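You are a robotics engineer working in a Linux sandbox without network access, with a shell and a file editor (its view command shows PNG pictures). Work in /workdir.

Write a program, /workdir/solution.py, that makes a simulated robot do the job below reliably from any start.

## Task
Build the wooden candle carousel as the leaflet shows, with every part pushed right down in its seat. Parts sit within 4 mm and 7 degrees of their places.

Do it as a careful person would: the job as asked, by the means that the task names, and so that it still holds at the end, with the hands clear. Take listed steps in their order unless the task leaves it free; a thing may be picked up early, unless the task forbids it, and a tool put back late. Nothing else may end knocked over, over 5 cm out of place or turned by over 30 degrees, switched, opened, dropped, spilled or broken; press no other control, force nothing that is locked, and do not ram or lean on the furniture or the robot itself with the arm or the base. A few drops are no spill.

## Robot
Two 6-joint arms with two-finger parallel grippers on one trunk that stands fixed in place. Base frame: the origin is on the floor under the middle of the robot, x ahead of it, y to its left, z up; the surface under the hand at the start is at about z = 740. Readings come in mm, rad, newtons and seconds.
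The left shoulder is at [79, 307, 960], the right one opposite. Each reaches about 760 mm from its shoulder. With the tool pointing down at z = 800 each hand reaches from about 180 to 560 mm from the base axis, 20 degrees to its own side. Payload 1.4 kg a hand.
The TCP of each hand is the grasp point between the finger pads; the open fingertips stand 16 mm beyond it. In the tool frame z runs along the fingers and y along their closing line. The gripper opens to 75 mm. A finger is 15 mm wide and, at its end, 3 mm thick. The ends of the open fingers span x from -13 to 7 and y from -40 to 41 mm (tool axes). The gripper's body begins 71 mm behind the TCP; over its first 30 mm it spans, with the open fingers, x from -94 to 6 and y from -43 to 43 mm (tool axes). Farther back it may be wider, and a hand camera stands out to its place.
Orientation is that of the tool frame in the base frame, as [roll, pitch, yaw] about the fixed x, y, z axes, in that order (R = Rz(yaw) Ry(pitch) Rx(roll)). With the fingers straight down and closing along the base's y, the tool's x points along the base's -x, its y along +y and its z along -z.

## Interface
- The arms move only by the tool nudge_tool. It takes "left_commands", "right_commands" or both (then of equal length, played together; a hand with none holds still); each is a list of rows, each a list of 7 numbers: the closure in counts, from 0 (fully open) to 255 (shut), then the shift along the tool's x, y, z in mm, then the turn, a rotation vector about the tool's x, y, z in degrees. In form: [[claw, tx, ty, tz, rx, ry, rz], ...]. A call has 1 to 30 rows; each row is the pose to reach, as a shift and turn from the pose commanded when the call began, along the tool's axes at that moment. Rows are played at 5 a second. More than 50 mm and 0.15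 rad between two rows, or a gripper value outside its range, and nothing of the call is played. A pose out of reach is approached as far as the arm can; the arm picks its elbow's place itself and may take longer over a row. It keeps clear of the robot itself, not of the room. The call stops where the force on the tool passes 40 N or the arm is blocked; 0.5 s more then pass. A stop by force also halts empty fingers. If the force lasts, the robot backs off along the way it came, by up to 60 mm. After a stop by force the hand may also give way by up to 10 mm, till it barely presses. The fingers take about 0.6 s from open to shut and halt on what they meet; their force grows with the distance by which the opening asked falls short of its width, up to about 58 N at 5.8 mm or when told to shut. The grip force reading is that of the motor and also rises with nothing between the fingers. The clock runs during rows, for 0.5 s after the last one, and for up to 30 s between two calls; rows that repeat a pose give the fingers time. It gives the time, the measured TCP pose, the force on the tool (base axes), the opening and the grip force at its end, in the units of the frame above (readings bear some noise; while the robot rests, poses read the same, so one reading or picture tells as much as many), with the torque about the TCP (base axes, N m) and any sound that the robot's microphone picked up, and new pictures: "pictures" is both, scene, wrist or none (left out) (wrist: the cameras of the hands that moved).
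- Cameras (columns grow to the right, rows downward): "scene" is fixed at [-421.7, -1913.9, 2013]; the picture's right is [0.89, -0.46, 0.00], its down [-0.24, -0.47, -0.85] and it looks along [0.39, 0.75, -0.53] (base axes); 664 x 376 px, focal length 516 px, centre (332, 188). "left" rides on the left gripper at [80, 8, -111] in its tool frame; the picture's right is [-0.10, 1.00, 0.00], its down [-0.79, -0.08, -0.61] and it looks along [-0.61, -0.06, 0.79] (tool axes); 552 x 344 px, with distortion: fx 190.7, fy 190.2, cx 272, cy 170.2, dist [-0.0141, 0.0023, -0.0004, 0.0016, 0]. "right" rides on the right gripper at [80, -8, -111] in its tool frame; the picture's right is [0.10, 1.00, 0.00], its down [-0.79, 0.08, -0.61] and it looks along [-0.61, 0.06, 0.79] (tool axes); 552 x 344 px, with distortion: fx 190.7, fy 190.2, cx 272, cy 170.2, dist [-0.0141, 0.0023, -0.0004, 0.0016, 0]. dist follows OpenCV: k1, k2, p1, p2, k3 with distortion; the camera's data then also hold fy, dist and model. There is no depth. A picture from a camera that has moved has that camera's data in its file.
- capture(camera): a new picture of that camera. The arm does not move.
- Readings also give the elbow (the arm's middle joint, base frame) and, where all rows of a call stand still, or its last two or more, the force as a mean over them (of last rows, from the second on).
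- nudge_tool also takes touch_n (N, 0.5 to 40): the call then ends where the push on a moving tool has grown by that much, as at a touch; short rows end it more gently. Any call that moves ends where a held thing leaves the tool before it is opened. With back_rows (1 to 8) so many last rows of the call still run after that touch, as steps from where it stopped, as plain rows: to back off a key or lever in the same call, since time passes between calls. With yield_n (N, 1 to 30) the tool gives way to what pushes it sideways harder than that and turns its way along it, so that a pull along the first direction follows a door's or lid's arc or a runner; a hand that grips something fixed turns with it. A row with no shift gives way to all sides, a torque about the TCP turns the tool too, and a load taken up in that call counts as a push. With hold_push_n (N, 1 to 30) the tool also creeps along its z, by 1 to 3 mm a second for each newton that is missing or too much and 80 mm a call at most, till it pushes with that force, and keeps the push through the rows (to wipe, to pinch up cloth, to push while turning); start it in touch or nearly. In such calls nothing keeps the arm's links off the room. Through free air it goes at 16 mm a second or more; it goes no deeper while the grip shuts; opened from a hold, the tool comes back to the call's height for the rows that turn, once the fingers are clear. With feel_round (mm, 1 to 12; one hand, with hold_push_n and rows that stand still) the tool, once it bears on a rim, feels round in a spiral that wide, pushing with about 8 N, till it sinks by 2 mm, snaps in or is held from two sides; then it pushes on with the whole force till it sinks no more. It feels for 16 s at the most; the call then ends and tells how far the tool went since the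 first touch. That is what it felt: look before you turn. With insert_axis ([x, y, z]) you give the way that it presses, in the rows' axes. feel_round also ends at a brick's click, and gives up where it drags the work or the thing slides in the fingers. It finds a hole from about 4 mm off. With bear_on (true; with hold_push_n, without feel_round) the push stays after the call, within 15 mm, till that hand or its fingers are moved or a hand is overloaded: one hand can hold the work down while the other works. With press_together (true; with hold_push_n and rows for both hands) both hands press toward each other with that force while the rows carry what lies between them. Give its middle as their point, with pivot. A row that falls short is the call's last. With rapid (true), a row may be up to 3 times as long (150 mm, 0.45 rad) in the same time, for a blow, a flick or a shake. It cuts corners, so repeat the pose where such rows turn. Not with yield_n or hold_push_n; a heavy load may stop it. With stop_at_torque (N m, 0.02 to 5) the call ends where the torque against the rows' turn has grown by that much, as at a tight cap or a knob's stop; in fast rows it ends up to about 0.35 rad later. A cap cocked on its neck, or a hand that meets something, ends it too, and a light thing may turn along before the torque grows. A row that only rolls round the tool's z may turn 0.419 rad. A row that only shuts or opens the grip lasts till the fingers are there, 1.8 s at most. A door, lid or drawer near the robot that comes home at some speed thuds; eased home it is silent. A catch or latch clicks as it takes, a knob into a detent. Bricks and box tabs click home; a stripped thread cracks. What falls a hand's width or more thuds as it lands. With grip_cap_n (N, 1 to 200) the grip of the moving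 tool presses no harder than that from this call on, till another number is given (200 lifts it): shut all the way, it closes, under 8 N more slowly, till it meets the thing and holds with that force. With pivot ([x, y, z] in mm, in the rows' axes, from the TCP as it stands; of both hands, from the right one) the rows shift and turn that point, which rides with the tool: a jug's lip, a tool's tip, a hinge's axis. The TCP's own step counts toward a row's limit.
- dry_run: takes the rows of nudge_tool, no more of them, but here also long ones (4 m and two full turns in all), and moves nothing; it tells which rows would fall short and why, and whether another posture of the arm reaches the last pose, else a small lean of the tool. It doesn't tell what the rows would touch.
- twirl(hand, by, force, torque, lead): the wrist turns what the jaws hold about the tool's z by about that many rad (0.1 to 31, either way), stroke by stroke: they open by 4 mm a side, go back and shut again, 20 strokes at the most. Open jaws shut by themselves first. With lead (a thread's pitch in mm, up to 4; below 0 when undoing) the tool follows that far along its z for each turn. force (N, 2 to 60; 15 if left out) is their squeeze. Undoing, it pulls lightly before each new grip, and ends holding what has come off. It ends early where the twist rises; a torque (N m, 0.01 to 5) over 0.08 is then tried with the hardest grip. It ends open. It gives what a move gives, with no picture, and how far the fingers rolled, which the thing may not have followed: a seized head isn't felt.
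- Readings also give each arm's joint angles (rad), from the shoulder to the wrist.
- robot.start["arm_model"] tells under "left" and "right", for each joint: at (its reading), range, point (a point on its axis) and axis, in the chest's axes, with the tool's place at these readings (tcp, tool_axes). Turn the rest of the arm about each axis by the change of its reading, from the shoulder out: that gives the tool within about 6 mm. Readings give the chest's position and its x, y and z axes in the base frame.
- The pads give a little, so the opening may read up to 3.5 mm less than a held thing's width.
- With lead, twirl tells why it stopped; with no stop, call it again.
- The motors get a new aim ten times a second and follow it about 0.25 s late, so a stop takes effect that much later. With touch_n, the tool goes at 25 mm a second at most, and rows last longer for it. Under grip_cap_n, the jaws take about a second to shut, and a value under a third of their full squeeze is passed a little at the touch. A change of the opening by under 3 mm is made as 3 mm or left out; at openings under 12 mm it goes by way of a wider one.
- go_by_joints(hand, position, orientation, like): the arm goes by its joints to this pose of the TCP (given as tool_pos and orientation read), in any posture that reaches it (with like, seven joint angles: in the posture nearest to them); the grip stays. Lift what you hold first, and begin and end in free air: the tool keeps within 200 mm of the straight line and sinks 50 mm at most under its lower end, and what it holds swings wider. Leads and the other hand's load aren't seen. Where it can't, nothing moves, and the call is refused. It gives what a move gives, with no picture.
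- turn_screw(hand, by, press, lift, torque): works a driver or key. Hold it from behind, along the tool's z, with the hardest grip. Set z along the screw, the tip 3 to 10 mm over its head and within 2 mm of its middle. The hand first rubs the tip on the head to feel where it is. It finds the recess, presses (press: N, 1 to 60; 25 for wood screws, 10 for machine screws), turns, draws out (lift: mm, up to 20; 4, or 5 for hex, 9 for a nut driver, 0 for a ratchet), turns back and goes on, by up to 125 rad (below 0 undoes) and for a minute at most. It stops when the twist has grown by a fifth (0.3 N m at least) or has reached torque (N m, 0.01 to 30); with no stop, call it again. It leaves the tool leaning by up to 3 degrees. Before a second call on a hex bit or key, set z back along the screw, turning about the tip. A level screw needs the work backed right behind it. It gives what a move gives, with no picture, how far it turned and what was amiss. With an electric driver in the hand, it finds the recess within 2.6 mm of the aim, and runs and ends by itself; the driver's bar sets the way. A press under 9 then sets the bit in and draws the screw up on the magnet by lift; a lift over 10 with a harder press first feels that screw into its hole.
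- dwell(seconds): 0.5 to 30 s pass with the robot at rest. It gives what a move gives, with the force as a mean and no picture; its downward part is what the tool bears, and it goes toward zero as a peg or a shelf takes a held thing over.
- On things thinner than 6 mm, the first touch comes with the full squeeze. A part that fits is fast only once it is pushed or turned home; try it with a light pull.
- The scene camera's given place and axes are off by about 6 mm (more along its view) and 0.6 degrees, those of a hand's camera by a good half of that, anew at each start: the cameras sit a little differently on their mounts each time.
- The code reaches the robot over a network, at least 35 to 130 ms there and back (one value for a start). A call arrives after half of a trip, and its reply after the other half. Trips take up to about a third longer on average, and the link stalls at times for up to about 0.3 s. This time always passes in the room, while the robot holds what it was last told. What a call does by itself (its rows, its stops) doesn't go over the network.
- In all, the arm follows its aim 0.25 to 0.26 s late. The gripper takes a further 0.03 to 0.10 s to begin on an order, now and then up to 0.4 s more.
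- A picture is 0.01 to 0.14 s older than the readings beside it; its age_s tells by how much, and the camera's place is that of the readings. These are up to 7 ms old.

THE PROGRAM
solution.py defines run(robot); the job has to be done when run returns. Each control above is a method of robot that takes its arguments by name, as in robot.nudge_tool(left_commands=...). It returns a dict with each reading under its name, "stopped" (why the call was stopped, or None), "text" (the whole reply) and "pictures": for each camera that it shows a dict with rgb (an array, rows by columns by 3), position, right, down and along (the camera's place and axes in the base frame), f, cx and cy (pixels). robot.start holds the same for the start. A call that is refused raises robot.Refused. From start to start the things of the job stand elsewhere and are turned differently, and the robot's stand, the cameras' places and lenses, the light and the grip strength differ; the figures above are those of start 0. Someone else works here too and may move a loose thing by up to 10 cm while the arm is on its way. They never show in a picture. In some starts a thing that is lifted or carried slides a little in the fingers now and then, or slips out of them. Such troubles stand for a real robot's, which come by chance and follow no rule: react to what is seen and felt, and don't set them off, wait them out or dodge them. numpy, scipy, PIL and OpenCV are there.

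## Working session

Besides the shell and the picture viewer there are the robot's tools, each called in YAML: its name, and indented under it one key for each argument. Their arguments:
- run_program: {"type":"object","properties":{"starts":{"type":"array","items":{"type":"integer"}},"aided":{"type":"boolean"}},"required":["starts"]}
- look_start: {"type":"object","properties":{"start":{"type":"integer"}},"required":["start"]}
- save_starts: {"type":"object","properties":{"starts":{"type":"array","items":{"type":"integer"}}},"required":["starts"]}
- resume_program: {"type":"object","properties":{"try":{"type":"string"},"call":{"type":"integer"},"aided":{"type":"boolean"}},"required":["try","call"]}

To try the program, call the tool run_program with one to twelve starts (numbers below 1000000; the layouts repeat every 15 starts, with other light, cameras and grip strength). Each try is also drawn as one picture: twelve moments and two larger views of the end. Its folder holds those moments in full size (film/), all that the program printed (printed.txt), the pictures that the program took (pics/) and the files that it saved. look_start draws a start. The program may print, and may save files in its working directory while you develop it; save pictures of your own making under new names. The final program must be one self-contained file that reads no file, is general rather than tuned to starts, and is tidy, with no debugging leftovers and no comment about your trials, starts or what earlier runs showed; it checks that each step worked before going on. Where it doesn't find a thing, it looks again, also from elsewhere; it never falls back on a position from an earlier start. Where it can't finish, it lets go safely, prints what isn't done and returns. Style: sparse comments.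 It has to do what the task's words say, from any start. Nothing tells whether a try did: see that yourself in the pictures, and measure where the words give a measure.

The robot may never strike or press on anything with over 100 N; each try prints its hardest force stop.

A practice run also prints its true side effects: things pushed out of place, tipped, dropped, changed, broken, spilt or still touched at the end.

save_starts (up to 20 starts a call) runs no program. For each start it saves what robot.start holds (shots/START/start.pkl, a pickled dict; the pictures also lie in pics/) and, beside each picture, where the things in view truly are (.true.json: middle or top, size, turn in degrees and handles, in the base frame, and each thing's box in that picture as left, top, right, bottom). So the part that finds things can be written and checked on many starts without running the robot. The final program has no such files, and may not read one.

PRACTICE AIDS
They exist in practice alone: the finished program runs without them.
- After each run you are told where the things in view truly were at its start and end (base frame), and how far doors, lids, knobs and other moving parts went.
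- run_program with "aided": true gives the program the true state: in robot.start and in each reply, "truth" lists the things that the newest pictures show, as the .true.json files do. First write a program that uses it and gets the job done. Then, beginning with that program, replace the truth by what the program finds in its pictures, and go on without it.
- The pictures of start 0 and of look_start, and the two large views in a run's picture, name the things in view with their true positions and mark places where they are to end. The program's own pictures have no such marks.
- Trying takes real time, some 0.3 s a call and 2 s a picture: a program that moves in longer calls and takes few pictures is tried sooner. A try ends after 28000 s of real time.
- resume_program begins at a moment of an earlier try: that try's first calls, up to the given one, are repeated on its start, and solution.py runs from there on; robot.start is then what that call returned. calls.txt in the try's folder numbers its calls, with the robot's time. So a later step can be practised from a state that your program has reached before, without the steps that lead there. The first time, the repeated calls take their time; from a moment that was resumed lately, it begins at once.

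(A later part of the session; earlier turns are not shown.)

```bash
cd /workdir; cat src/15_parts.py src/20_view.py src/30_calib.py
```

```text
# ---------------------------------------------------------------- the kit

def slab(x, y, height, corner):
    cuts = (0, corner), (0.3 * corner, 0.3 * corner), (corner, 0)
    return Block([(sx * (x - a), sy * (y - b), z) for sx in (-1, 1) for sy in (-1, 1) for a, b in cuts for z in (0, height)])


def spokes(count, radius, z):
    return [turn(UP, 2 * np.pi * k / count) @ pose([radius, 0, z]) for k in range(count)]


def beads(z):
    """The turned ring between two necks of a pillar."""
    return [Round([(9, z - 6), (7, z - 3)]), Round([(7, z - 3), (9, z), (7, z + 3)]), Round([(7, z + 3), (8.7, z + 8)])]


class Part(Shape):
    """A shape of the kit. It looks the same in so many turns about z (0 for a round one)."""

    def __init__(self, name, turns, solids, holes=()):
        super().__init__(solids, holes)
        self.name, self.turns = name, turns


CUPS = [pose([x, y, 30.5]) for x in (-49.5, 49.5) for y in (-58, 58)]
PILLAR_HOLES, TREE_HOLES, VANE_HOLES = spokes(2, 78, 20), spokes(3, 34, 8.5), spokes(6, 21, 14.7)
BOARD_HOLES = [pose([48 * k - 120, -13, 25.5]) for k in range(6)]
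BLADE = pose([0, 0, 7.35]) @ turn(EX, 30 * DEG)

BASE = Part("base", 2, [Round([(98, 0), (98, 20)]), Round([(8.9, 20), (8.9, 35.5)])]
            + [Round([(10, 20), (10, 30.5)], at=c[:2, 3]) for c in CUPS],
            [round_hole([0, 0, 35.5], 4.2)] + [round_hole(h[:3, 3], 6) for h in PILLAR_HOLES]
            + [round_hole(c[:3, 3], 7.4) for c in CUPS])
SPINDLE = Part("spindle", 0, [Round([(3.9, 0), (3.9, 186), (2.7, 189)]), Round([(8.9, 34.7), (8.9, 38.8)])])
TURNTABLE = Part("turntable", 3, [Round([(50, 0), (50, 8.5)], WHITE), Round([(11.9, 8.5), (11.9, 27)])],
                 [round_hole([0, 0, 27], 4.2)] + [round_hole(h[:3, 3], 3.4, WHITE) for h in TREE_HOLES])
TREE = Part("tree", 0, [Round([(3.15, 0), (3.15, 8)]), Round([(7.7, 8), (7.7, 13)]), Round([(13, 13), (8, 28.5)], GREEN),
                        Round([(10.6, 28.5), (5.4, 43.7)], GREEN), Round([(7.7, 43.7), (1, 62)], GREEN)])
PILLAR = Part("pillar", 0, [Round([(5.6, 0), (5.6, 14)]), Round([(9, 14), (9, 24)]), *beads(30), Round([(8.7, 38), (8.7, 110)]),
                            *beads(116), Round([(8.9, 124), (8.9, 134.4)]), Round([(4.9, 134.4), (4.9, 149), (3.6, 151)])])
CANDLE = Part("candle", 0, [Round([(6.85, 0), (6.85, 62), (2.5, 69)], RED)])
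CROSSBAR = Part("crossbar", 2, [slab(92, 12, 14, 8)],
                [round_hole([x, 0, 14], r) for x, r in ((-78, 5.3), (0, 4.75), (78, 5.3))])
HUB = Part("hub", 6, [Round([(29, 0), (29, 14.7)], RED), Round([(9, 14.7), (9, 23.7), (4.9, 28)]),
                      Round([(4.9, 28), (6.9, 33.4), (3.7, 39)])], [square_hole(h, 8, RED) for h in VANE_HOLES])
VANE = Part("vane", 1, [box((-3.75, 3.75), (-3.75, 3.75), (-14, 0)), box((-3.75, 45.7), (-4.73, 4.73), (0, 12.7)),
                        Block(apply(BLADE, [(x, s * w, z) for x, w in ((30, 8.1), (84.2, 20.2), (90.2, 13.2))
                                            for s in (-1, 1) for z in (-1.5, 1.5)]))])
BOARD = Part("board", 1, [slab(146, 31, 25.5, 3)], [square_hole(h, 8.5) for h in BOARD_HOLES])
RACK = Part("rack", 1, [slab(126, 52, 24, 3)], [round_hole([x, -30, 24], 3.5) for x in (-52, 0, 52)])
STORED = {SPINDLE: (RACK, [pose([0, y, 4]) for y in (-30, 30)]),
          PILLAR: (RACK, [pose([x, y, 10]) for x in (-52, 52) for y in (-30, 30)]),
          CANDLE: (RACK, [pose([x, y, 4]) for x in (-104, 104) for y in (-30, 30)]),
          VANE: (BOARD, [turn(UP, a) @ h @ turn(UP, b) for h in BOARD_HOLES for a in (0, np.pi) for b in (-np.pi / 2, np.pi / 2)])}
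KIT = {BASE: 1, RACK: 1, BOARD: 1, SPINDLE: 1, PILLAR: 2, CANDLE: 4, TURNTABLE: 1, HUB: 1, TREE: 3, CROSSBAR: 1, VANE: 6}


def resting(part, up, above=0.0):
    """The part on the table, with this one of its directions upward."""
    up = unit(up)
    T = pose(R=rotation(unit(np.cross(up, UP) + 1e-9 * EX) * np.arccos(up[2]))) @ pose(-part.middle)
    return shifted(T, UP * (TABLE + above - apply(T, part.corners)[:, 2].min()))


ON_BLADE, ON_SIDE = np.array([-0.213, -0.489, 0.846]), np.array([0.139, -0.988, 0.069])
LYING = {TREE: (1, 0, 0.1), CANDLE: EX, PILLAR: EX, SPINDLE: (1, 0, 0.035)}

# ---------------------------------------------------------------- pictures

def ramp(x, low, high):
    return np.clip((x - low) / (high - low), 0, 1)


def sample(image, uv, how=cv2.INTER_LINEAR):
    shape = uv.shape[:-1]
    flat = uv.reshape(-1, 2).astype(np.float32)
    grid = np.resize(flat, (len(flat) // 512 + 1, 512, 2))
    out = cv2.remap(image, grid, None, how, borderMode=cv2.BORDER_REPLICATE)
    return out.reshape((-1,) + image.shape[2:])[:len(flat)].reshape(shape + image.shape[2:])


def edges(rgb, contrast):
    """Strength and doubled direction of the edges, as two numbers a pixel."""
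    image = cv2.GaussianBlur(rgb.astype(np.float32), (0, 0), 0.6)
    gx, gy = (cv2.Scharr(image, -1, *d, scale=1 / 32) for d in ((1, 0), (0, 1)))
    xx, yy, xy, light = (cv2.transform(a, np.ones((1, 3))) for a in (gx * gx, gy * gy, gx * gy, image))
    return np.dstack([xx - yy, 2 * xy]) / (xx + yy + (contrast * (light / 3 + 60)) ** 2)[..., None]


class View:
    """A hand camera's picture with the arm's state."""

    def __init__(self, picture, chain, q, play, opening):
        self.chain, self.q, self.play, self.opening = chain, q, play, opening
        self.rgb = np.asarray(picture["rgb"])
        self.lens = np.array([picture["f"], picture.get("fy", picture["f"]), picture["cx"], picture["cy"]])
        self.dist = np.array(picture.get("dist", np.zeros(5)), float)
        self.maps = {}
        self.rest = chain.error[REST].copy()
        self.update()

    def update(self):
        e = self.chain.error.copy()
        e[REST] = self.rest
        self.hand = self.chain.hand(self.q, self.play, e)
        self.camera = self.hand @ self.chain.mount()
        self.eye = self.camera[:3, 3]
        self.focal, self.centre = self.lens[:2] * (1 + e[LENS][0]), self.lens[2:] + e[LENS][1:]

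    def jacobian(self):
        """The camera's shift, turn and lens by the arm's errors."""
        return np.r_[self.chain.error_jacobian(self.q, self.play, True), np.eye(ERRORS)[LENS]]

    def project(self, P):
        X = (P - self.eye) @ self.camera[:3, :3]
        z = np.maximum(X[..., 2], 1e-3)
        x, y = np.clip(X[..., 0] / z, -9, 9), np.clip(X[..., 1] / z, -9, 9)
        k1, k2, p1, p2 = self.dist[:4]
        r2 = np.minimum(x * x + y * y, 6)
        g = 1 + r2 * (k1 + r2 * k2)
        return np.stack([x * g + 2 * p1 * x * y + p2 * (r2 + 2 * x * x),
                         y * g + 2 * p2 * x * y + p1 * (r2 + 2 * y * y)], -1) * self.focal + self.centre

    def rays(self, uv):
        flat = ((np.asarray(uv, float) - self.centre) / self.focal).reshape(-1, 1, 2)
        xy = cv2.undistortPoints(flat, np.eye(3), self.dist).reshape(-1, 2)
        return unit(np.c_[xy, np.ones(len(xy))]) @ self.camera[:3, :3].T

    def on_plane(self, uv, z):
        d = self.rays(uv)
        return self.eye + d * ((z - self.eye[2]) / np.minimum(d[:, 2], -0.02))[:, None]

    def inside(self, uv, margin=2):
        size = np.array(self.rgb.shape[1::-1]) - 1
        return ((uv > margin) & (uv < size - margin)).all(-1)

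    def slopes(self, P, normal):
        """How the picture of P moves along normal with P, and with the camera's shift, turn and lens."""
        uv = self.project(P)
        g = np.stack([((self.project(P + 0.01 * e) - uv) * normal).sum(-1) / 0.01 for e in np.eye(3)], -1)
        return g, np.c_[-g, np.cross(g, P - self.eye), ((uv - self.centre) * normal).sum(-1), normal]

    def hand_bodies(self):
        return hand_bodies(self.hand, self.opening)[:3]

    def clear_of_hand(self):
        uv = np.stack(np.meshgrid(np.arange(0, self.rgb.shape[1], 4), np.arange(0, self.rgb.shape[0], 4)), -1)
        hidden = hides(self.hand_bodies(), self.eye, self.eye + 300 * self.rays(uv.reshape(-1, 2)), 3)
        mask = cv2.resize((~hidden).reshape(uv.shape[:2]).astype(np.uint8), self.rgb.shape[1::-1])
        return cv2.erode(mask, np.ones((11, 11)))

    def covered(self, bodies):
        mask = np.zeros(self.rgb.shape[:2], np.uint8)
        for shape, T in bodies:
            for corners in shape.hulls:
                P = apply(T, corners)
                if ((P - self.eye) @ self.camera[:3, 2]).min() > 20:
                    cv2.fillConvexPoly(mask, cv2.convexHull(self.project(P).round().astype(np.int32)), 1)
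        return mask

    def sight(self, P):
        """How well the view shows these points: 0 where it doesn't, more from nearby and from above."""
        uv, d = self.project(P), self.eye - P
        return self.inside(uv, 6) * sample(self.clear_of_hand, uv) * (0.3 + unit(d)[..., 2].clip(0)) * (300 / norm(d)) ** 2

    def colours(self):
        """How much each pixel looks like wood, red, green, white and bare table."""
        image = cv2.GaussianBlur(self.rgb.astype(np.float32), (0, 0), 0.7)
        uv = np.stack(np.meshgrid(np.arange(4, image.shape[1], 8), np.arange(4, image.shape[0], 8)), -1)
        ground, seen = self.on_plane(uv.reshape(-1, 2), TABLE), sample(image, uv)
        plain = (abs(ground[:, 0] - 430) < 330) & ~hides(self.hand_bodies(), self.eye, ground, 3)
        tint = np.ptp(seen, axis=2) / (seen.mean(2) + 10) + ~plain.reshape(uv.shape[:2])
        plain = tint <= np.clip(np.quantile(tint[tint < 1], 0.6) if (tint < 1).any() else 0, 0.1, 0.2)
        table = np.clip(np.median(seen[plain], 0), 30, 170) if plain.any() else np.full(3, 90)
        level = shine = seen.mean(2) / table.mean()
        for limit in (9, 1.35, 1.2, 1.15, 1.15):
            weight = (plain & (level < limit * shine)).astype(np.float32)
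            shine = ((cv2.GaussianBlur(level * weight, (0, 0), 5) + 0.01) / (cv2.GaussianBlur(weight, (0, 0), 5) + 0.01))
        r, g, b = np.moveaxis((image + 6) / (table + 6), -1, 0)
        light = (r + g + b) / 3
        red = ramp((r - 2 * g + b) / light, 0.25, 0.6) * ramp((r - g) / light, 0.25, 0.5)
        green = ramp((g - np.maximum(r, b)) / light, 0.06, 0.2)
        bright = ramp(light / cv2.resize(np.clip(shine, 0.9, 1.9), light.shape[::-1]), 1.35, 1.7)
        bright = np.maximum(bright, ramp(image.min(2), 215, 245))
        warm = ramp((r - b) / light, 0.1, 0.26)
        wood = np.maximum(warm * (1 - red) * (1 - green) * ramp((g - b) / light, -0.02, 0.06), bright * 0.8)
        white = bright * (1 - ramp((r - b) / light, 0.2, 0.4))
        bare = (1 - ramp(np.maximum(abs(r - b), abs(g - (r + b) / 2)) / light, 0.08, 0.22)) * (1 - bright)
        return (np.dstack([wood, red, green, white, bare]) * 255).astype(np.uint8)

    def edge_map(self, blur):
        if blur not in self.maps:
            self.maps[blur] = cv2.GaussianBlur(edges(self.rgb, 0.1), (0, 0), blur) * np.hypot(1, 0.7 * blur)
        return self.maps[blur]

# ---------------------------------------------------------------- calibration

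def features(view):
    """SIFT features of the picture and of its view from above: pixels, descriptors, is it bare table."""
    grey = np.log(view.rgb.mean(2, dtype=np.float32) + 8)
    free = view.clear_of_hand
    smooth = cv2.GaussianBlur(view.rgb.astype(np.float32), (0, 0), 1.5)
    tint = (smooth.max(2) - smooth.min(2)) / (smooth.max(2) + 10)
    bare = cv2.erode((tint < 0.2).astype(np.uint8), np.ones((15, 15)))
    ground = np.stack(np.meshgrid(np.arange(120, 900, 1.3), np.arange(-480, 480, 1.3) + view.eye[1], TABLE), -1)[:, :, 0]
    upright = np.stack(np.meshgrid(np.arange(0, grey.shape[1] - 1, 0.6), np.arange(0, grey.shape[0] - 1, 0.6)), -1)
    found = []
    for grid in (upright, view.project(ground)):
        grid = grid.astype(np.float32)
        image = sample(grey, grid)
        detail = cv2.GaussianBlur(image, (0, 0), 1.0) - cv2.GaussianBlur(image, (0, 0), 10)
        detail /= np.sqrt(cv2.GaussianBlur(detail ** 2, (0, 0), 10) + 0.02 ** 2)
        mask = sample(free, grid) * view.inside(grid, 5)
        keys, marks = cv2.SIFT_create(1500, contrastThreshold=0.03).detectAndCompute(
            np.clip(128 + 50 * detail, 0, 255).astype(np.uint8), mask.astype(np.uint8))
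        if len(keys) < 5:
            found.append(None)
            continue
        uv = sample(grid, np.array([k.pt for k in keys]) - 0.25).astype(float)
        found.append((uv, np.sqrt(marks / marks.sum(1, keepdims=True)), sample(bare, uv) > 0))
    return found


def matches(views):
    found = [features(v) for v in views]
    pairs = []
    for i, j in itertools.combinations(range(len(views)), 2):
        rows = []
        for a, b in zip(found[i], found[j]):
            if a and b:
                alike = a[1] @ b[1].T
                best, each = alike.argmax(1), np.arange(len(alike))
                mutual, first = alike.argmax(0)[best] == each, 1 - alike[each, best]
                alike[each, best] = 0
                k = np.nonzero(mutual & (first < 0.6 * (1 - alike.max(1))))[0]
                rows.append(np.c_[a[0][k], b[0][best[k]], a[2][k] & b[2][best[k]]])
        if rows and sum(map(len, rows)) >= 12:
            pairs.append((i, j, np.concatenate(rows)))
    return pairs


def pair_terms(a, b, rows, scale):
    """Robust normal equations that two views' common points give for the two cameras."""
    da, db, gap = a.rays(rows[:, :2]), b.rays(rows[:, 2:4]), b.eye - a.eye
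    c = (da * db).sum(1)
    sa = np.clip((da @ gap - c * (db @ gap)) / np.maximum(1 - c * c, 1e-4), 100, 1200)
    sb = np.clip((c * (da @ gap) - db @ gap) / np.maximum(1 - c * c, 1e-4), 100, 1200)
    P = (a.eye + da * sa[:, None] + b.eye + db * sb[:, None]) / 2
    by_point, by_camera, r = np.zeros((len(P), 4, 3)), np.zeros((len(P), 4, 18)), np.zeros((len(P), 4))
    for k, v in enumerate((a, b)):
        r[:, 2 * k:2 * k + 2] = v.project(P) - rows[:, 2 * k:2 * k + 2]
        for m in range(2):
            by_point[:, 2 * k + m], by_camera[:, 2 * k + m, 9 * k:9 * k + 9] = v.slopes(P, np.eye(2)[[m] * len(P)])
    U, S, Vt = np.linalg.svd(by_point)
    across = U[:, :, 3]
    upward = np.einsum("nik,nk->ni", U[:, :, :3], Vt[:, :, 2] / np.maximum(S, 1e-4))
    spread = norm(upward)
    miss = (across * r).sum(1)
    high = (P[:, 2] - TABLE - (upward * r).sum(1)) / spread
    weight = (1 + (miss / scale) ** 2) ** -2 * (sa > 100) * (sb > 100)
    flat = weight * (1 + (high / scale) ** 2) ** -2 * rows[:, 4] * (P[:, 0] < 680) * (abs(P[:, 2] - TABLE) < 40 * scale)
    J = np.r_[np.einsum("ni,nij->nj", across, by_camera), -np.einsum("ni,nij->nj", upward / spread[:, None], by_camera)]
    w = np.r_[weight, flat] / 0.6 ** 2
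    return J.T @ (J * w[:, None]), J.T @ (w * np.r_[miss, high]), weight.sum(), flat.sum()


def calibrate(chains, views):
    """Fits both arms' errors to the points that the views have in common. Gives their covariance."""
    pairs = matches(views)
    n = 2 * ERRORS + 6 * len(views)
    prior = np.r_[ERROR_SPREAD, ERROR_SPREAD, np.tile(ERROR_SPREAD[REST], len(views))] ** -2.0
    for scale in (40, 25, 16, 10, 6, 4, 3, 2, 1.5, 1.2, 1.2, 1.2):
        H, g, M = np.zeros((9 * len(views),) * 2), np.zeros(9 * len(views)), np.zeros((9 * len(views), n))
        agreed = np.zeros((len(views), 2))
        for i, j, rows in pairs:
            k = np.r_[9 * i:9 * i + 9, 9 * j:9 * j + 9]
            Hk, gk, *counts = pair_terms(views[i], views[j], rows, scale)
            H[np.ix_(k, k)] += Hk
            g[k] += gk
            agreed[[i, j]] += counts
        for i, v in enumerate(views):
            J, first = v.jacobian(), SIDES.index(v.chain.side) * ERRORS
            M[9 * i:9 * i + 9, first:first + REST.start] = J[:, :REST.start]
            M[9 * i:9 * i + 9, 2 * ERRORS + 6 * i:2 * ERRORS + 6 * i + 6] = J[:, REST]
        now = np.concatenate([c.error - ERROR_MEAN for c in chains] + [v.rest for v in views])
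        unit_scale = prior ** -0.5
        covariance = np.linalg.inv((M * unit_scale).T @ H @ (M * unit_scale) + np.eye(n)) * np.outer(unit_scale, unit_scale)
        step = -covariance @ (M.T @ g + prior * now)
        for chain, d in zip(chains, step[:2 * ERRORS].reshape(2, -1)):
            chain.error += d
        for v, d in zip(views, step[2 * ERRORS:].reshape(-1, 6)):
            v.rest += d
            v.update()
    return covariance[:2 * ERRORS, :2 * ERRORS], agreed
```

```bash
cd /workdir; cat src/35_fit.py src/40_world.py src/45_room.py
```

```text
# ---------------------------------------------------------------- fitting shapes to pictures

STEPS = np.arange(-5, 5.1, 0.5)
PICTURE_SPREAD = np.array([0.15, 0.15, 0.3])  # px: shift and swelling of one thing in one picture


class Outline:
    """The edges of a placed shape that a view shows, with the picture's edges near them."""

    def __init__(self, view, shape, T, others, spacing=2.5):
        eye = apply(inv(T), view.eye)
        rows = shape.outline(eye)
        P = apply(T, rows[:, :3])
        uv = view.project(P)
        along, out = (view.project(P + 0.1 * rows[:, k:k + 3] @ T[:3, :3].T) - uv for k in (3, 6))
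        normal = unit(along[:, ::-1] * [1, -1])
        normal *= np.where((normal * out).sum(1) < 0, -1, 1)[:, None]
        k = np.nonzero(view.inside(uv, 5))[0]
        k = k[~shape.hides(eye, rows[k, :3])]
        k = k[np.unique(np.floor(np.c_[uv[k] / spacing, normal[k] * 1.4 + 0.5]) @ [1, 1e3, 1e6, 1e7], return_index=True)[1]]
        k = k[~hides(others, view.eye, P[k], 0.7) & ~hides(view.hand_bodies(), view.eye, P[k], 1.2)]
        self.view, self.P, self.uv, self.normal = view, P[k], uv[k], normal[k]
        self.colour, self.kind = rows[k, 9].astype(int), rows[k, 10].astype(int)

    def measure(self):
        """Finds, along each normal, where the picture's edges lie and how well they suit."""
        grid = self.uv[:, None] + STEPS[:, None] * self.normal[:, None]
        along = 0.7 * self.normal[:, None, ::-1] * [1, -1]
        image = self.view.rgb.astype(np.float32)
        profile = sum(sample(image, grid + s * along, cv2.INTER_CUBIC) for s in (-1, 0, 1)) / 3
        change = profile[:, 2:] - profile[:, :-2]
        steep = norm(change)
        before, here, after = steep[:, :-2], steep[:, 1:-1], steep[:, 2:]
        self.places = STEPS[2:-2] + 0.25 * (after - before) / np.maximum(2 * here - before - after, 1e-6)
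        self.merit = ((here > before) & (here >= after)) * here ** 2 / (here ** 2 + (0.08 * profile[:, 2:-2].mean(2) + 5) ** 2)
        inner = sample(self.view.colours, grid[:, 2:-2] - 1.5 * self.normal[:, None]) / 255
        own = np.take_along_axis(inner, self.colour[:, None, None], 2)[..., 0]
        darker = change[:, 1:-1].sum(2) < 0
        kind = self.kind[:, None]
        self.merit *= (0.25 + 0.75 * own) * np.where(kind == 1, darker, np.where(kind == 2, 0.5, 1))

    def nearest(self, shift, scale):
        weight = self.merit * (1 + ((self.places - shift[:, None]) / scale) ** 2) ** -2
        best, each = weight.argmax(1), np.arange(len(weight))
        return self.places[each, best], weight[each, best]


def align(shapes, expected, guesses, views, others, spread, rounds=2):
    """Fits the shapes' places and the cameras to the edges, from the guesses on.

    spread is the covariance of the shapes' twists (6 each) and the cameras' (9 each). Gives the
    places, the normal equations of these unknowns and, for each shape and view, how many edge
    points were looked for and how many found.
    """
    n, places = len(spread), list(guesses)
    change = np.zeros(n)
    for turn_ in range(rounds):
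        terms = []
        for (i, shape), (j, view) in itertools.product(enumerate(shapes), enumerate(views)):
            around = others + [body for k, body in enumerate(zip(shapes, places)) if k != i]
            o = Outline(view, shape, places[i], around)
            if len(o.P) < 6:
                continue
            o.measure()
            g, by_camera = view.slopes(o.P, o.normal)
            J = np.c_[g, np.cross(o.P - places[i][:3, 3], g), by_camera, o.normal, o.kind != 2]
            change[6 * i:6 * i + 6] = offset(places[i], expected[i])
            columns = np.r_[6 * i + np.arange(6), 6 * len(shapes) + 9 * j + np.arange(9)]
            terms.append((i, j, o, J, columns, J[:, :6] @ change[6 * i:6 * i + 6], np.zeros(3)))
        for scale in (3, 2.2, 1.6, 1.2, 1, 0.9)[3 * bool(turn_):]:
            H, g, seen = np.zeros((n, n)), np.zeros(n), np.zeros((len(shapes), len(views), 2))
            for i, j, o, J, columns, made, blur in terms:
                place, weight = o.nearest(J @ np.r_[change[columns], blur] - made, scale)
                seen[i, j] = (o.kind < 2).sum(), weight[o.kind < 2].sum()
                weight = weight / 0.5 ** 2
                Hk, gk = J.T @ (J * weight[:, None]), J.T @ (weight * (place + made))
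                loose = np.linalg.inv(Hk[15:, 15:] + np.diag(PICTURE_SPREAD ** -2))
                blur[:] = loose @ (gk[15:] - Hk[15:, :15] @ change[columns])
                H[np.ix_(columns, columns)] += Hk[:15, :15] - Hk[:15, 15:] @ loose @ Hk[15:, :15]
                g[columns] += gk[:15] - Hk[:15, 15:] @ loose @ gk[15:]
            change = spread @ np.linalg.solve(np.eye(n) + H @ spread, g)
        places = [moved(T, change[6 * i:6 * i + 6]) for i, T in enumerate(expected)]
    return places, H, g, seen


def likeness(outlines, T, trials, blur):
    """How well the pictures suit each of the trial places, for outlines that were drawn at T."""
    total, count = np.zeros(len(trials)), 1e-3
    for o in outlines:
        uv = o.view.project(apply(trials @ inv(T), o.P))
        nx, ny = o.normal.T
        edge = sample(o.view.edge_map(blur), uv)
        edge = np.maximum(edge[..., 0] * (nx * nx - ny * ny) + edge[..., 1] * 2 * nx * ny, 0)
        inner = sample(o.view.colours, uv - 1.3 * o.normal) / 255
        own = np.take_along_axis(inner, o.colour[None, :, None], 2)[..., 0]
        total += ((edge * (0.4 + 0.6 * own) + 0.25 * (own - inner[..., 4])) * (o.kind < 2)).sum(1)
        count += (o.kind < 2).sum()
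    return total / count


def search(bodies, views, others, spread, blurs=(4, 2.5, 2.5, 1.5, 1.5, 0.8)):
    """Moves the bodies as one to where they suit the pictures best. spread is the covariance of the first one's twist."""
    origin = T = bodies[0][1]
    for blur in blurs:
        placed = [(shape, T @ inv(origin) @ at) for shape, at in bodies]
        outlines = [Outline(view, *body, others + placed[:k] + placed[k + 1:], 3 + 1.5 * np.sqrt(blur * body[0].radius / 30))
                    for view in views for k, body in enumerate(placed)]
        twists = RANDOM.multivariate_normal(np.zeros(6), spread, 300, check_valid="ignore")
        best = twists[np.argsort(-likeness([o for o in outlines if len(o.P)], T, moved(T, twists), blur))[:20]]
        T, spread = moved(T, best[:6].mean(0)), 0.9 * np.cov(best.T) + 0.1 * spread
    return T


def agreement(seen):
    """The share of the edges that were found, for each shape."""
    return seen[..., 1].sum(-1) / (seen[..., 0].sum(-1) + 5)

# ---------------------------------------------------------------- what is where

ON_TABLE = np.array([4, 4, 0.3, 0.002, 0.002, 0.08])
PICTURE_AGE = np.array([0.05] * 3 + [3e-4] * 3 + [1e-4, 0.03, 0.03])


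def carried(by):
    """The twist of a point that lies at this offset from the origin of a twisted body."""
    return np.block([[np.eye(3), -skew(by)], [np.zeros((3, 3)), np.eye(3)]])


class Thing:
    """A part and its place in its holder: the table (None), a hand or another thing."""

    def __init__(self, part, local, holder, first):
        self.part, self.local, self.holder, self.columns = part, local, holder, slice(first, first + 6)
        self.seat = None

    @property
    def place(self):
        return self.local if self.holder is None else self.holder.place @ self.local

    @property
    def body(self):
        return self.part, self.place

    @property
    def middle(self):
        return apply(self.place, self.part.middle)

    def rides_on(self, other):
        return self is other or self.holder is other or (isinstance(self.holder, Thing) and self.holder.rides_on(other))


class World:
    """A Kalman filter over both arms' errors and the places of all things."""

    def __init__(self, arms, covariance):
        self.arms, self.P, self.things = arms, covariance, []
        self.postures = [arm.q for arm in arms]
        self.clutter = np.zeros((0, 3))

    def add(self, part, local, spread, holder=None):
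        self.things.append(Thing(part, local, holder, len(self.P)))
        self.P = np.pad(self.P, (0, 6))
        self.loosen(self.things[-1], spread)
        return self.things[-1]

    def all(self, part):
        return [t for t in self.things if t.part is part]

    def bodies(self, but=()):
        return [t.body for t in self.things if t not in but]

    def loosen(self, thing, spread, about=None):
        """Lets the thing have shifted and turned by so much, along its holder's axes."""
        A = carried(np.zeros(3) if about is None else -thing.local[:3, :3] @ about) * spread
        self.P[thing.columns, thing.columns] += A @ A.T

    def put(self, thing, local, spread, holder=None):
        thing.local, thing.holder = local, holder
        self.P[thing.columns], self.P[:, thing.columns] = 0, 0
        self.loosen(thing, spread)

    def refresh(self):
        """What was left over of an arm's errors fades as its posture changes."""
        for k, arm in enumerate(self.arms):
            change = norm(arm.q - self.postures[k])
            if change > 0.002:
                kept, rows = 0.92 * np.exp(-(change / 0.4) ** 2), np.arange(REST.start, REST.stop) + k * ERRORS
                arm.error[REST] *= kept
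                self.P[rows] *= kept
                self.P[:, rows] *= kept
                self.P[rows, rows] += (1 - kept ** 2) * ERROR_SPREAD[REST] ** 2
                self.postures[k] = arm.q

    def jacobian(self, node):
        J = np.zeros((6, len(self.P)))
        if isinstance(node, Thing):
            outer = np.eye(4) if node.holder is None else node.holder.place
            J = carried(outer[:3, :3] @ node.local[:3, 3]) @ self.jacobian(node.holder)
            J[:, node.columns] += np.kron(np.eye(2), outer[:3, :3])
        elif node is not None:
            J[:, self.arms.index(node) * ERRORS + np.arange(ERRORS)] = node.error_jacobian(node.q, node.play, False)
        return J

    def relative(self, thing, holder):
        """The thing's place in the holder's frame, and its Jacobian."""
        outer = np.eye(4) if holder is None else holder.place
        J = self.jacobian(thing) - carried(thing.place[:3, 3] - outer[:3, 3]) @ self.jacobian(holder)
        return inv(outer) @ thing.place, np.kron(np.eye(2), outer[:3, :3].T) @ J

    def doubt(self, thing, holder=None, at=np.zeros(3)):
        """Standard deviations of a point of the thing and of its turn, in the holder's frame."""
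        self.refresh()
        local, J = self.relative(thing, holder)
        J = carried(local[:3, :3] @ at) @ J
        return np.sqrt(np.maximum(np.diag(J @ self.P @ J.T), 0))

    def hand_over(self, thing, holder):
        self.refresh()
        thing.local, J = self.relative(thing, holder)
        thing.holder = holder
        self.P[thing.columns] = J @ self.P
        self.P[:, thing.columns] = self.P @ J.T

    def update(self, M, H, g, noise=0):
        """Takes in normal equations about M times the state."""
        PM = self.P @ M.T
        gain = np.linalg.solve((np.eye(len(M)) + H @ (M @ PM + noise)).T, PM.T).T
        step = gain @ g
        self.P -= gain @ H @ PM.T
        self.P = (self.P + self.P.T) / 2
        for k, arm in enumerate(self.arms):
            arm.error += step[k * ERRORS:(k + 1) * ERRORS]
        for thing in self.things:
            thing.local = moved(thing.local, step[thing.columns])

    def pin(self, thing, holder, local, spread):
        """Takes in that the thing lies at this place in the holder's frame."""
        self.refresh()
        now, J = self.relative(thing, holder)
        weights = np.asarray(spread, float) ** -2
        self.update(J, np.diag(weights), weights * offset(local, now))

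    def fit(self, things, views, guesses=None):
        """Fits things to views without taking the result in."""
        self.refresh()
        rows, noise = [self.jacobian(t) for t in things], np.zeros((6 * len(things) + 9 * len(views),) * 2)
        for j, view in enumerate(views):
            current = norm(view.q - view.chain.q) < 0.002
            if current:
                view.rest = view.chain.error[REST].copy()
            view.update()
            J, k = view.jacobian(), slice(6 * len(things) + 9 * j, 6 * len(things) + 9 * j + 9)
            noise[k, k] = np.diag(PICTURE_AGE ** 2)
            if not current:
                noise[k, k] += (J[:, REST] * ERROR_SPREAD[REST] ** 2) @ J[:, REST].T
                J[:, REST] = 0
            first = self.arms.index(view.chain) * ERRORS
            rows.append(np.pad(J, ((0, 0), (first, len(self.P) - first - ERRORS))))
        M, expected = np.concatenate(rows), [t.place for t in things]
        places, H, g, seen = align([t.part for t in things], expected, guesses or expected, views,
                                   self.bodies(things), M @ self.P @ M.T + noise)
        return places, seen, (M, H, g, noise)

# ---------------------------------------------------------------- free room

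def ball(centre, radius):
    return Round([(0.6 * radius, -radius), (radius, -0.4 * radius), (radius, 0.4 * radius), (0.6 * radius, radius)]).corners + centre


BODY = Shape([box((-95, 6.5), (-43, 43), (-92, -62)), box((-97, -60), (-25, 25), (-111, -90)),
              Round([(30, -205), (30, -90)], at=(-45, 0)), box((-20, 70), (-12, 12), (-129, -119)), Block(CAMERA.corners[:8])])
BODY_TIPS = np.concatenate([CAMERA.corners[:8], PALM.corners[:8], ring(30, 20) * 30 + [-45, 0, -205]])
FINGERTIPS = np.array([(6.5, 0, 16), (-5, 0, 16), (-13, 0, 2), (-32, 0, -18)])
CHEST = Shape([box((-60, 160), (-440, 440), (700, 872)), box((-60, 30), (-70, 70), (872, 1400))]
              + [Round([(58, 872), (58, 990), (30, 1025)], at=(60, y)) for y in (-300, 300)])


def links(arm, Q):
    """The arm between its elbow and its hand as rods: two ends and a radius."""
    P, axes, T = arm.frames(Q)
    across = axes[..., 3, :] * 15
    return [(P[..., 2, :], P[..., 3, :], 45), (P[..., 3, :] - across, P[..., 3, :] + across, 42),
            (P[..., 3, :], apply(T, arm.wrist) + axes[..., 4, :] * -65, 38)]


def arm_cloud(arm):
    rods = links(arm, arm.q) + [(*arm.frames(arm.q)[0][1:3], 50)]
    cloud = [ball(p, r)[::5] for a, b, r in rods for p in between(a, b, 25)]
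    return np.concatenate(cloud + [apply(T, thinned(shape.surface, 8)) for shape, T in hand_bodies(arm.place, arm.opening)])


def near_box(P, corners, margin):
    return P[((P > corners.min(0) - margin) & (P < corners.max(0) + margin)).all(1)]


def least_gap(shape, T, P, opening=None):
    """For each place of the shape, the least gap to the points. With opening, of a pair of fingers."""
    least = np.full(len(T), FAR)
    P = near_box(P, T[:, :3, 3], norm(shape.middle) + shape.radius + FAR + OPEN / 2) if len(T) else P
    for k in range(0, len(T), 16):
        some = T[k:k + 16]
        centres = apply(some, shape.middle * [1, opening is None, 1])
        half = 0 if opening is None else np.broadcast_to(opening, len(T))[k:k + 16, None] / 2
        near = near_box(P, centres, shape.radius + FAR + np.max(half))
        if len(near):
            back = inv(some).astype(np.float32)
            X = near @ back[:, :3, :3].swapaxes(1, 2) + back[:, None, :3, 3]
            if opening is not None:
                X[..., 1] = abs(X[..., 1]) - half
            least[k:k + 16] = shape.gap(X).min(1)
    return least


class Room:
    """What an arm has to keep clear of, as points."""

    def __init__(self, world, arm, but=(), extra=(), spacing=2.5, alone=False):
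        self.arm = arm
        bodies = [t.body for t in world.things if t not in but and t.holder is not arm] + list(extra)
        self.points = np.concatenate([apply(T, coarse(shape, spacing)) for shape, T in bodies]
                                     + [world.clutter] + [arm_cloud(arm.other)] * (not alone)).astype(np.float32)
        self.tall = cKDTree(thinned(self.points[self.points[:, 2] > TABLE + 15], 12))

    def around(self, centre, radius):
        nearby = copy.copy(self)
        nearby.points = self.points[norm(self.points - centre) < radius]
        return nearby

    def fingertips(self, T, opening):
        """How high the fingers stay over the table."""
        return T[:, 2, 3] + (T[:, 2, :3] @ FINGERTIPS.T).min(-1) - abs(T[:, 2, 1]) * (opening / 2 + 3) - TABLE

    def fingers(self, T, opening, table=True):
        return np.minimum(least_gap(FINGER, T, self.points, opening), self.fingertips(T, opening) if table else FAR)

    def body(self, T):
        tips = apply(T, BODY_TIPS)
        return np.min([least_gap(BODY, T, self.points), tips[..., 2].min(-1) - TABLE, CHEST.distance(tips).min(-1)], 0)

    def links(self, Q):
        rods = links(self.arm, Q)
        P = [(a + t * (b - a), r) for (a, b, r), count in zip(rods, (7, 2, 3)) for t in np.linspace(0, 1, count)]
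        P, radius = np.array([p for p, _ in P]), np.array([r for _, r in P])[:, None]
        gaps = np.minimum(self.tall.query(P, distance_upper_bound=45 + FAR)[0], P[..., 2] - TABLE)
        gaps[-3:] = np.minimum(gaps[-3:], CHEST.distance(P[-3:]))
        return (gaps - radius).min(0)

    def load(self, part, T):
        return np.minimum(least_gap(part, T, self.points), apply(T, part.corners)[..., 2].min(-1) - TABLE)

    def gaps(self, Q, opening, held=None):
        """The least gap of the arm, its hand and what it holds, at each of these motor angles."""
        T = self.arm.hand(Q)
        gaps = [self.fingers(T, opening), self.body(T), self.links(Q)]
        return np.min(gaps + ([self.load(held.part, T @ held.local)] if held else []), 0)

    def way(self, start, goal, opening, held, rng, margin=22):
        """Corners of a free way between two postures. Near its ends it may be as tight as they are."""
        arm, ends = self.arm, np.array([start, goal])
        tight, spots = self.gaps(ends, opening, held), arm.fk(ends)

        def free(a, b):
            Q = np.linspace(a, b, int(abs(b - a).max() / 0.03) + 2)
            for some in (Q[3::6], Q):
                if len(some):
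                    T = arm.fk(some)
                    away = norm(offset(T[:, None], spots) * [1, 1, 1, 100, 100, 100])
                    need = np.minimum((np.minimum(tight - 2, 6) + 0.12 * away).min(1), margin)
                    if (T[:, 2, 3] > 1200).any() or (self.gaps(some, opening, held) < need).any():
                        return False
            return True

        if free(start, goal):
            return [start, goal]
        trees = [[start]], [[goal]]
        for k in range(160):
            grown, other = trees[k % 2], trees[1 - k % 2]
            chain = grown[rng.integers(len(grown)) if k > 12 else 0]
            far = arm.fk(chain[-1] + rng.uniform(0, 0.1 + 0.6 * (k > 5)) * (other[0][0] - chain[-1]))
            inward = unit((arm.points[0] - far[:3, 3]) * [1, 1, 0])
            far = moved(far, np.r_[UP * rng.uniform(30, 200) + inward * rng.uniform(0, 120) * (k % 4 > 1), 0, 0, 0]
                        + rng.normal(size=6) * [1, 1, 0, 0.01, 0.01, 0.01] * min(k, 40))
            q, room = arm.ik(far)
            if room < 0.05 or not free(chain[-1], q):
                continue
            grown.append(chain + [q])
            for rest in sorted(other, key=lambda c: norm(c[-1] - q) + norm(np.diff(c, axis=0)).sum())[:3]:
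                if free(q, rest[-1]):
                    corners = grown[-1] + rest[::-1]
                    return shortened(corners[::-1] if k % 2 else corners, free)
        return None


def shortened(corners, free):
    k = 1
    while k < len(corners) - 1:
        if free(corners[k - 1], corners[k + 1]):
            del corners[k]
        else:
            k += 1
    return corners


@functools.cache
def coarse(shape, spacing):
    return thinned(shape.surface, spacing * (1.6 if shape.radius > 95 else 1))
```

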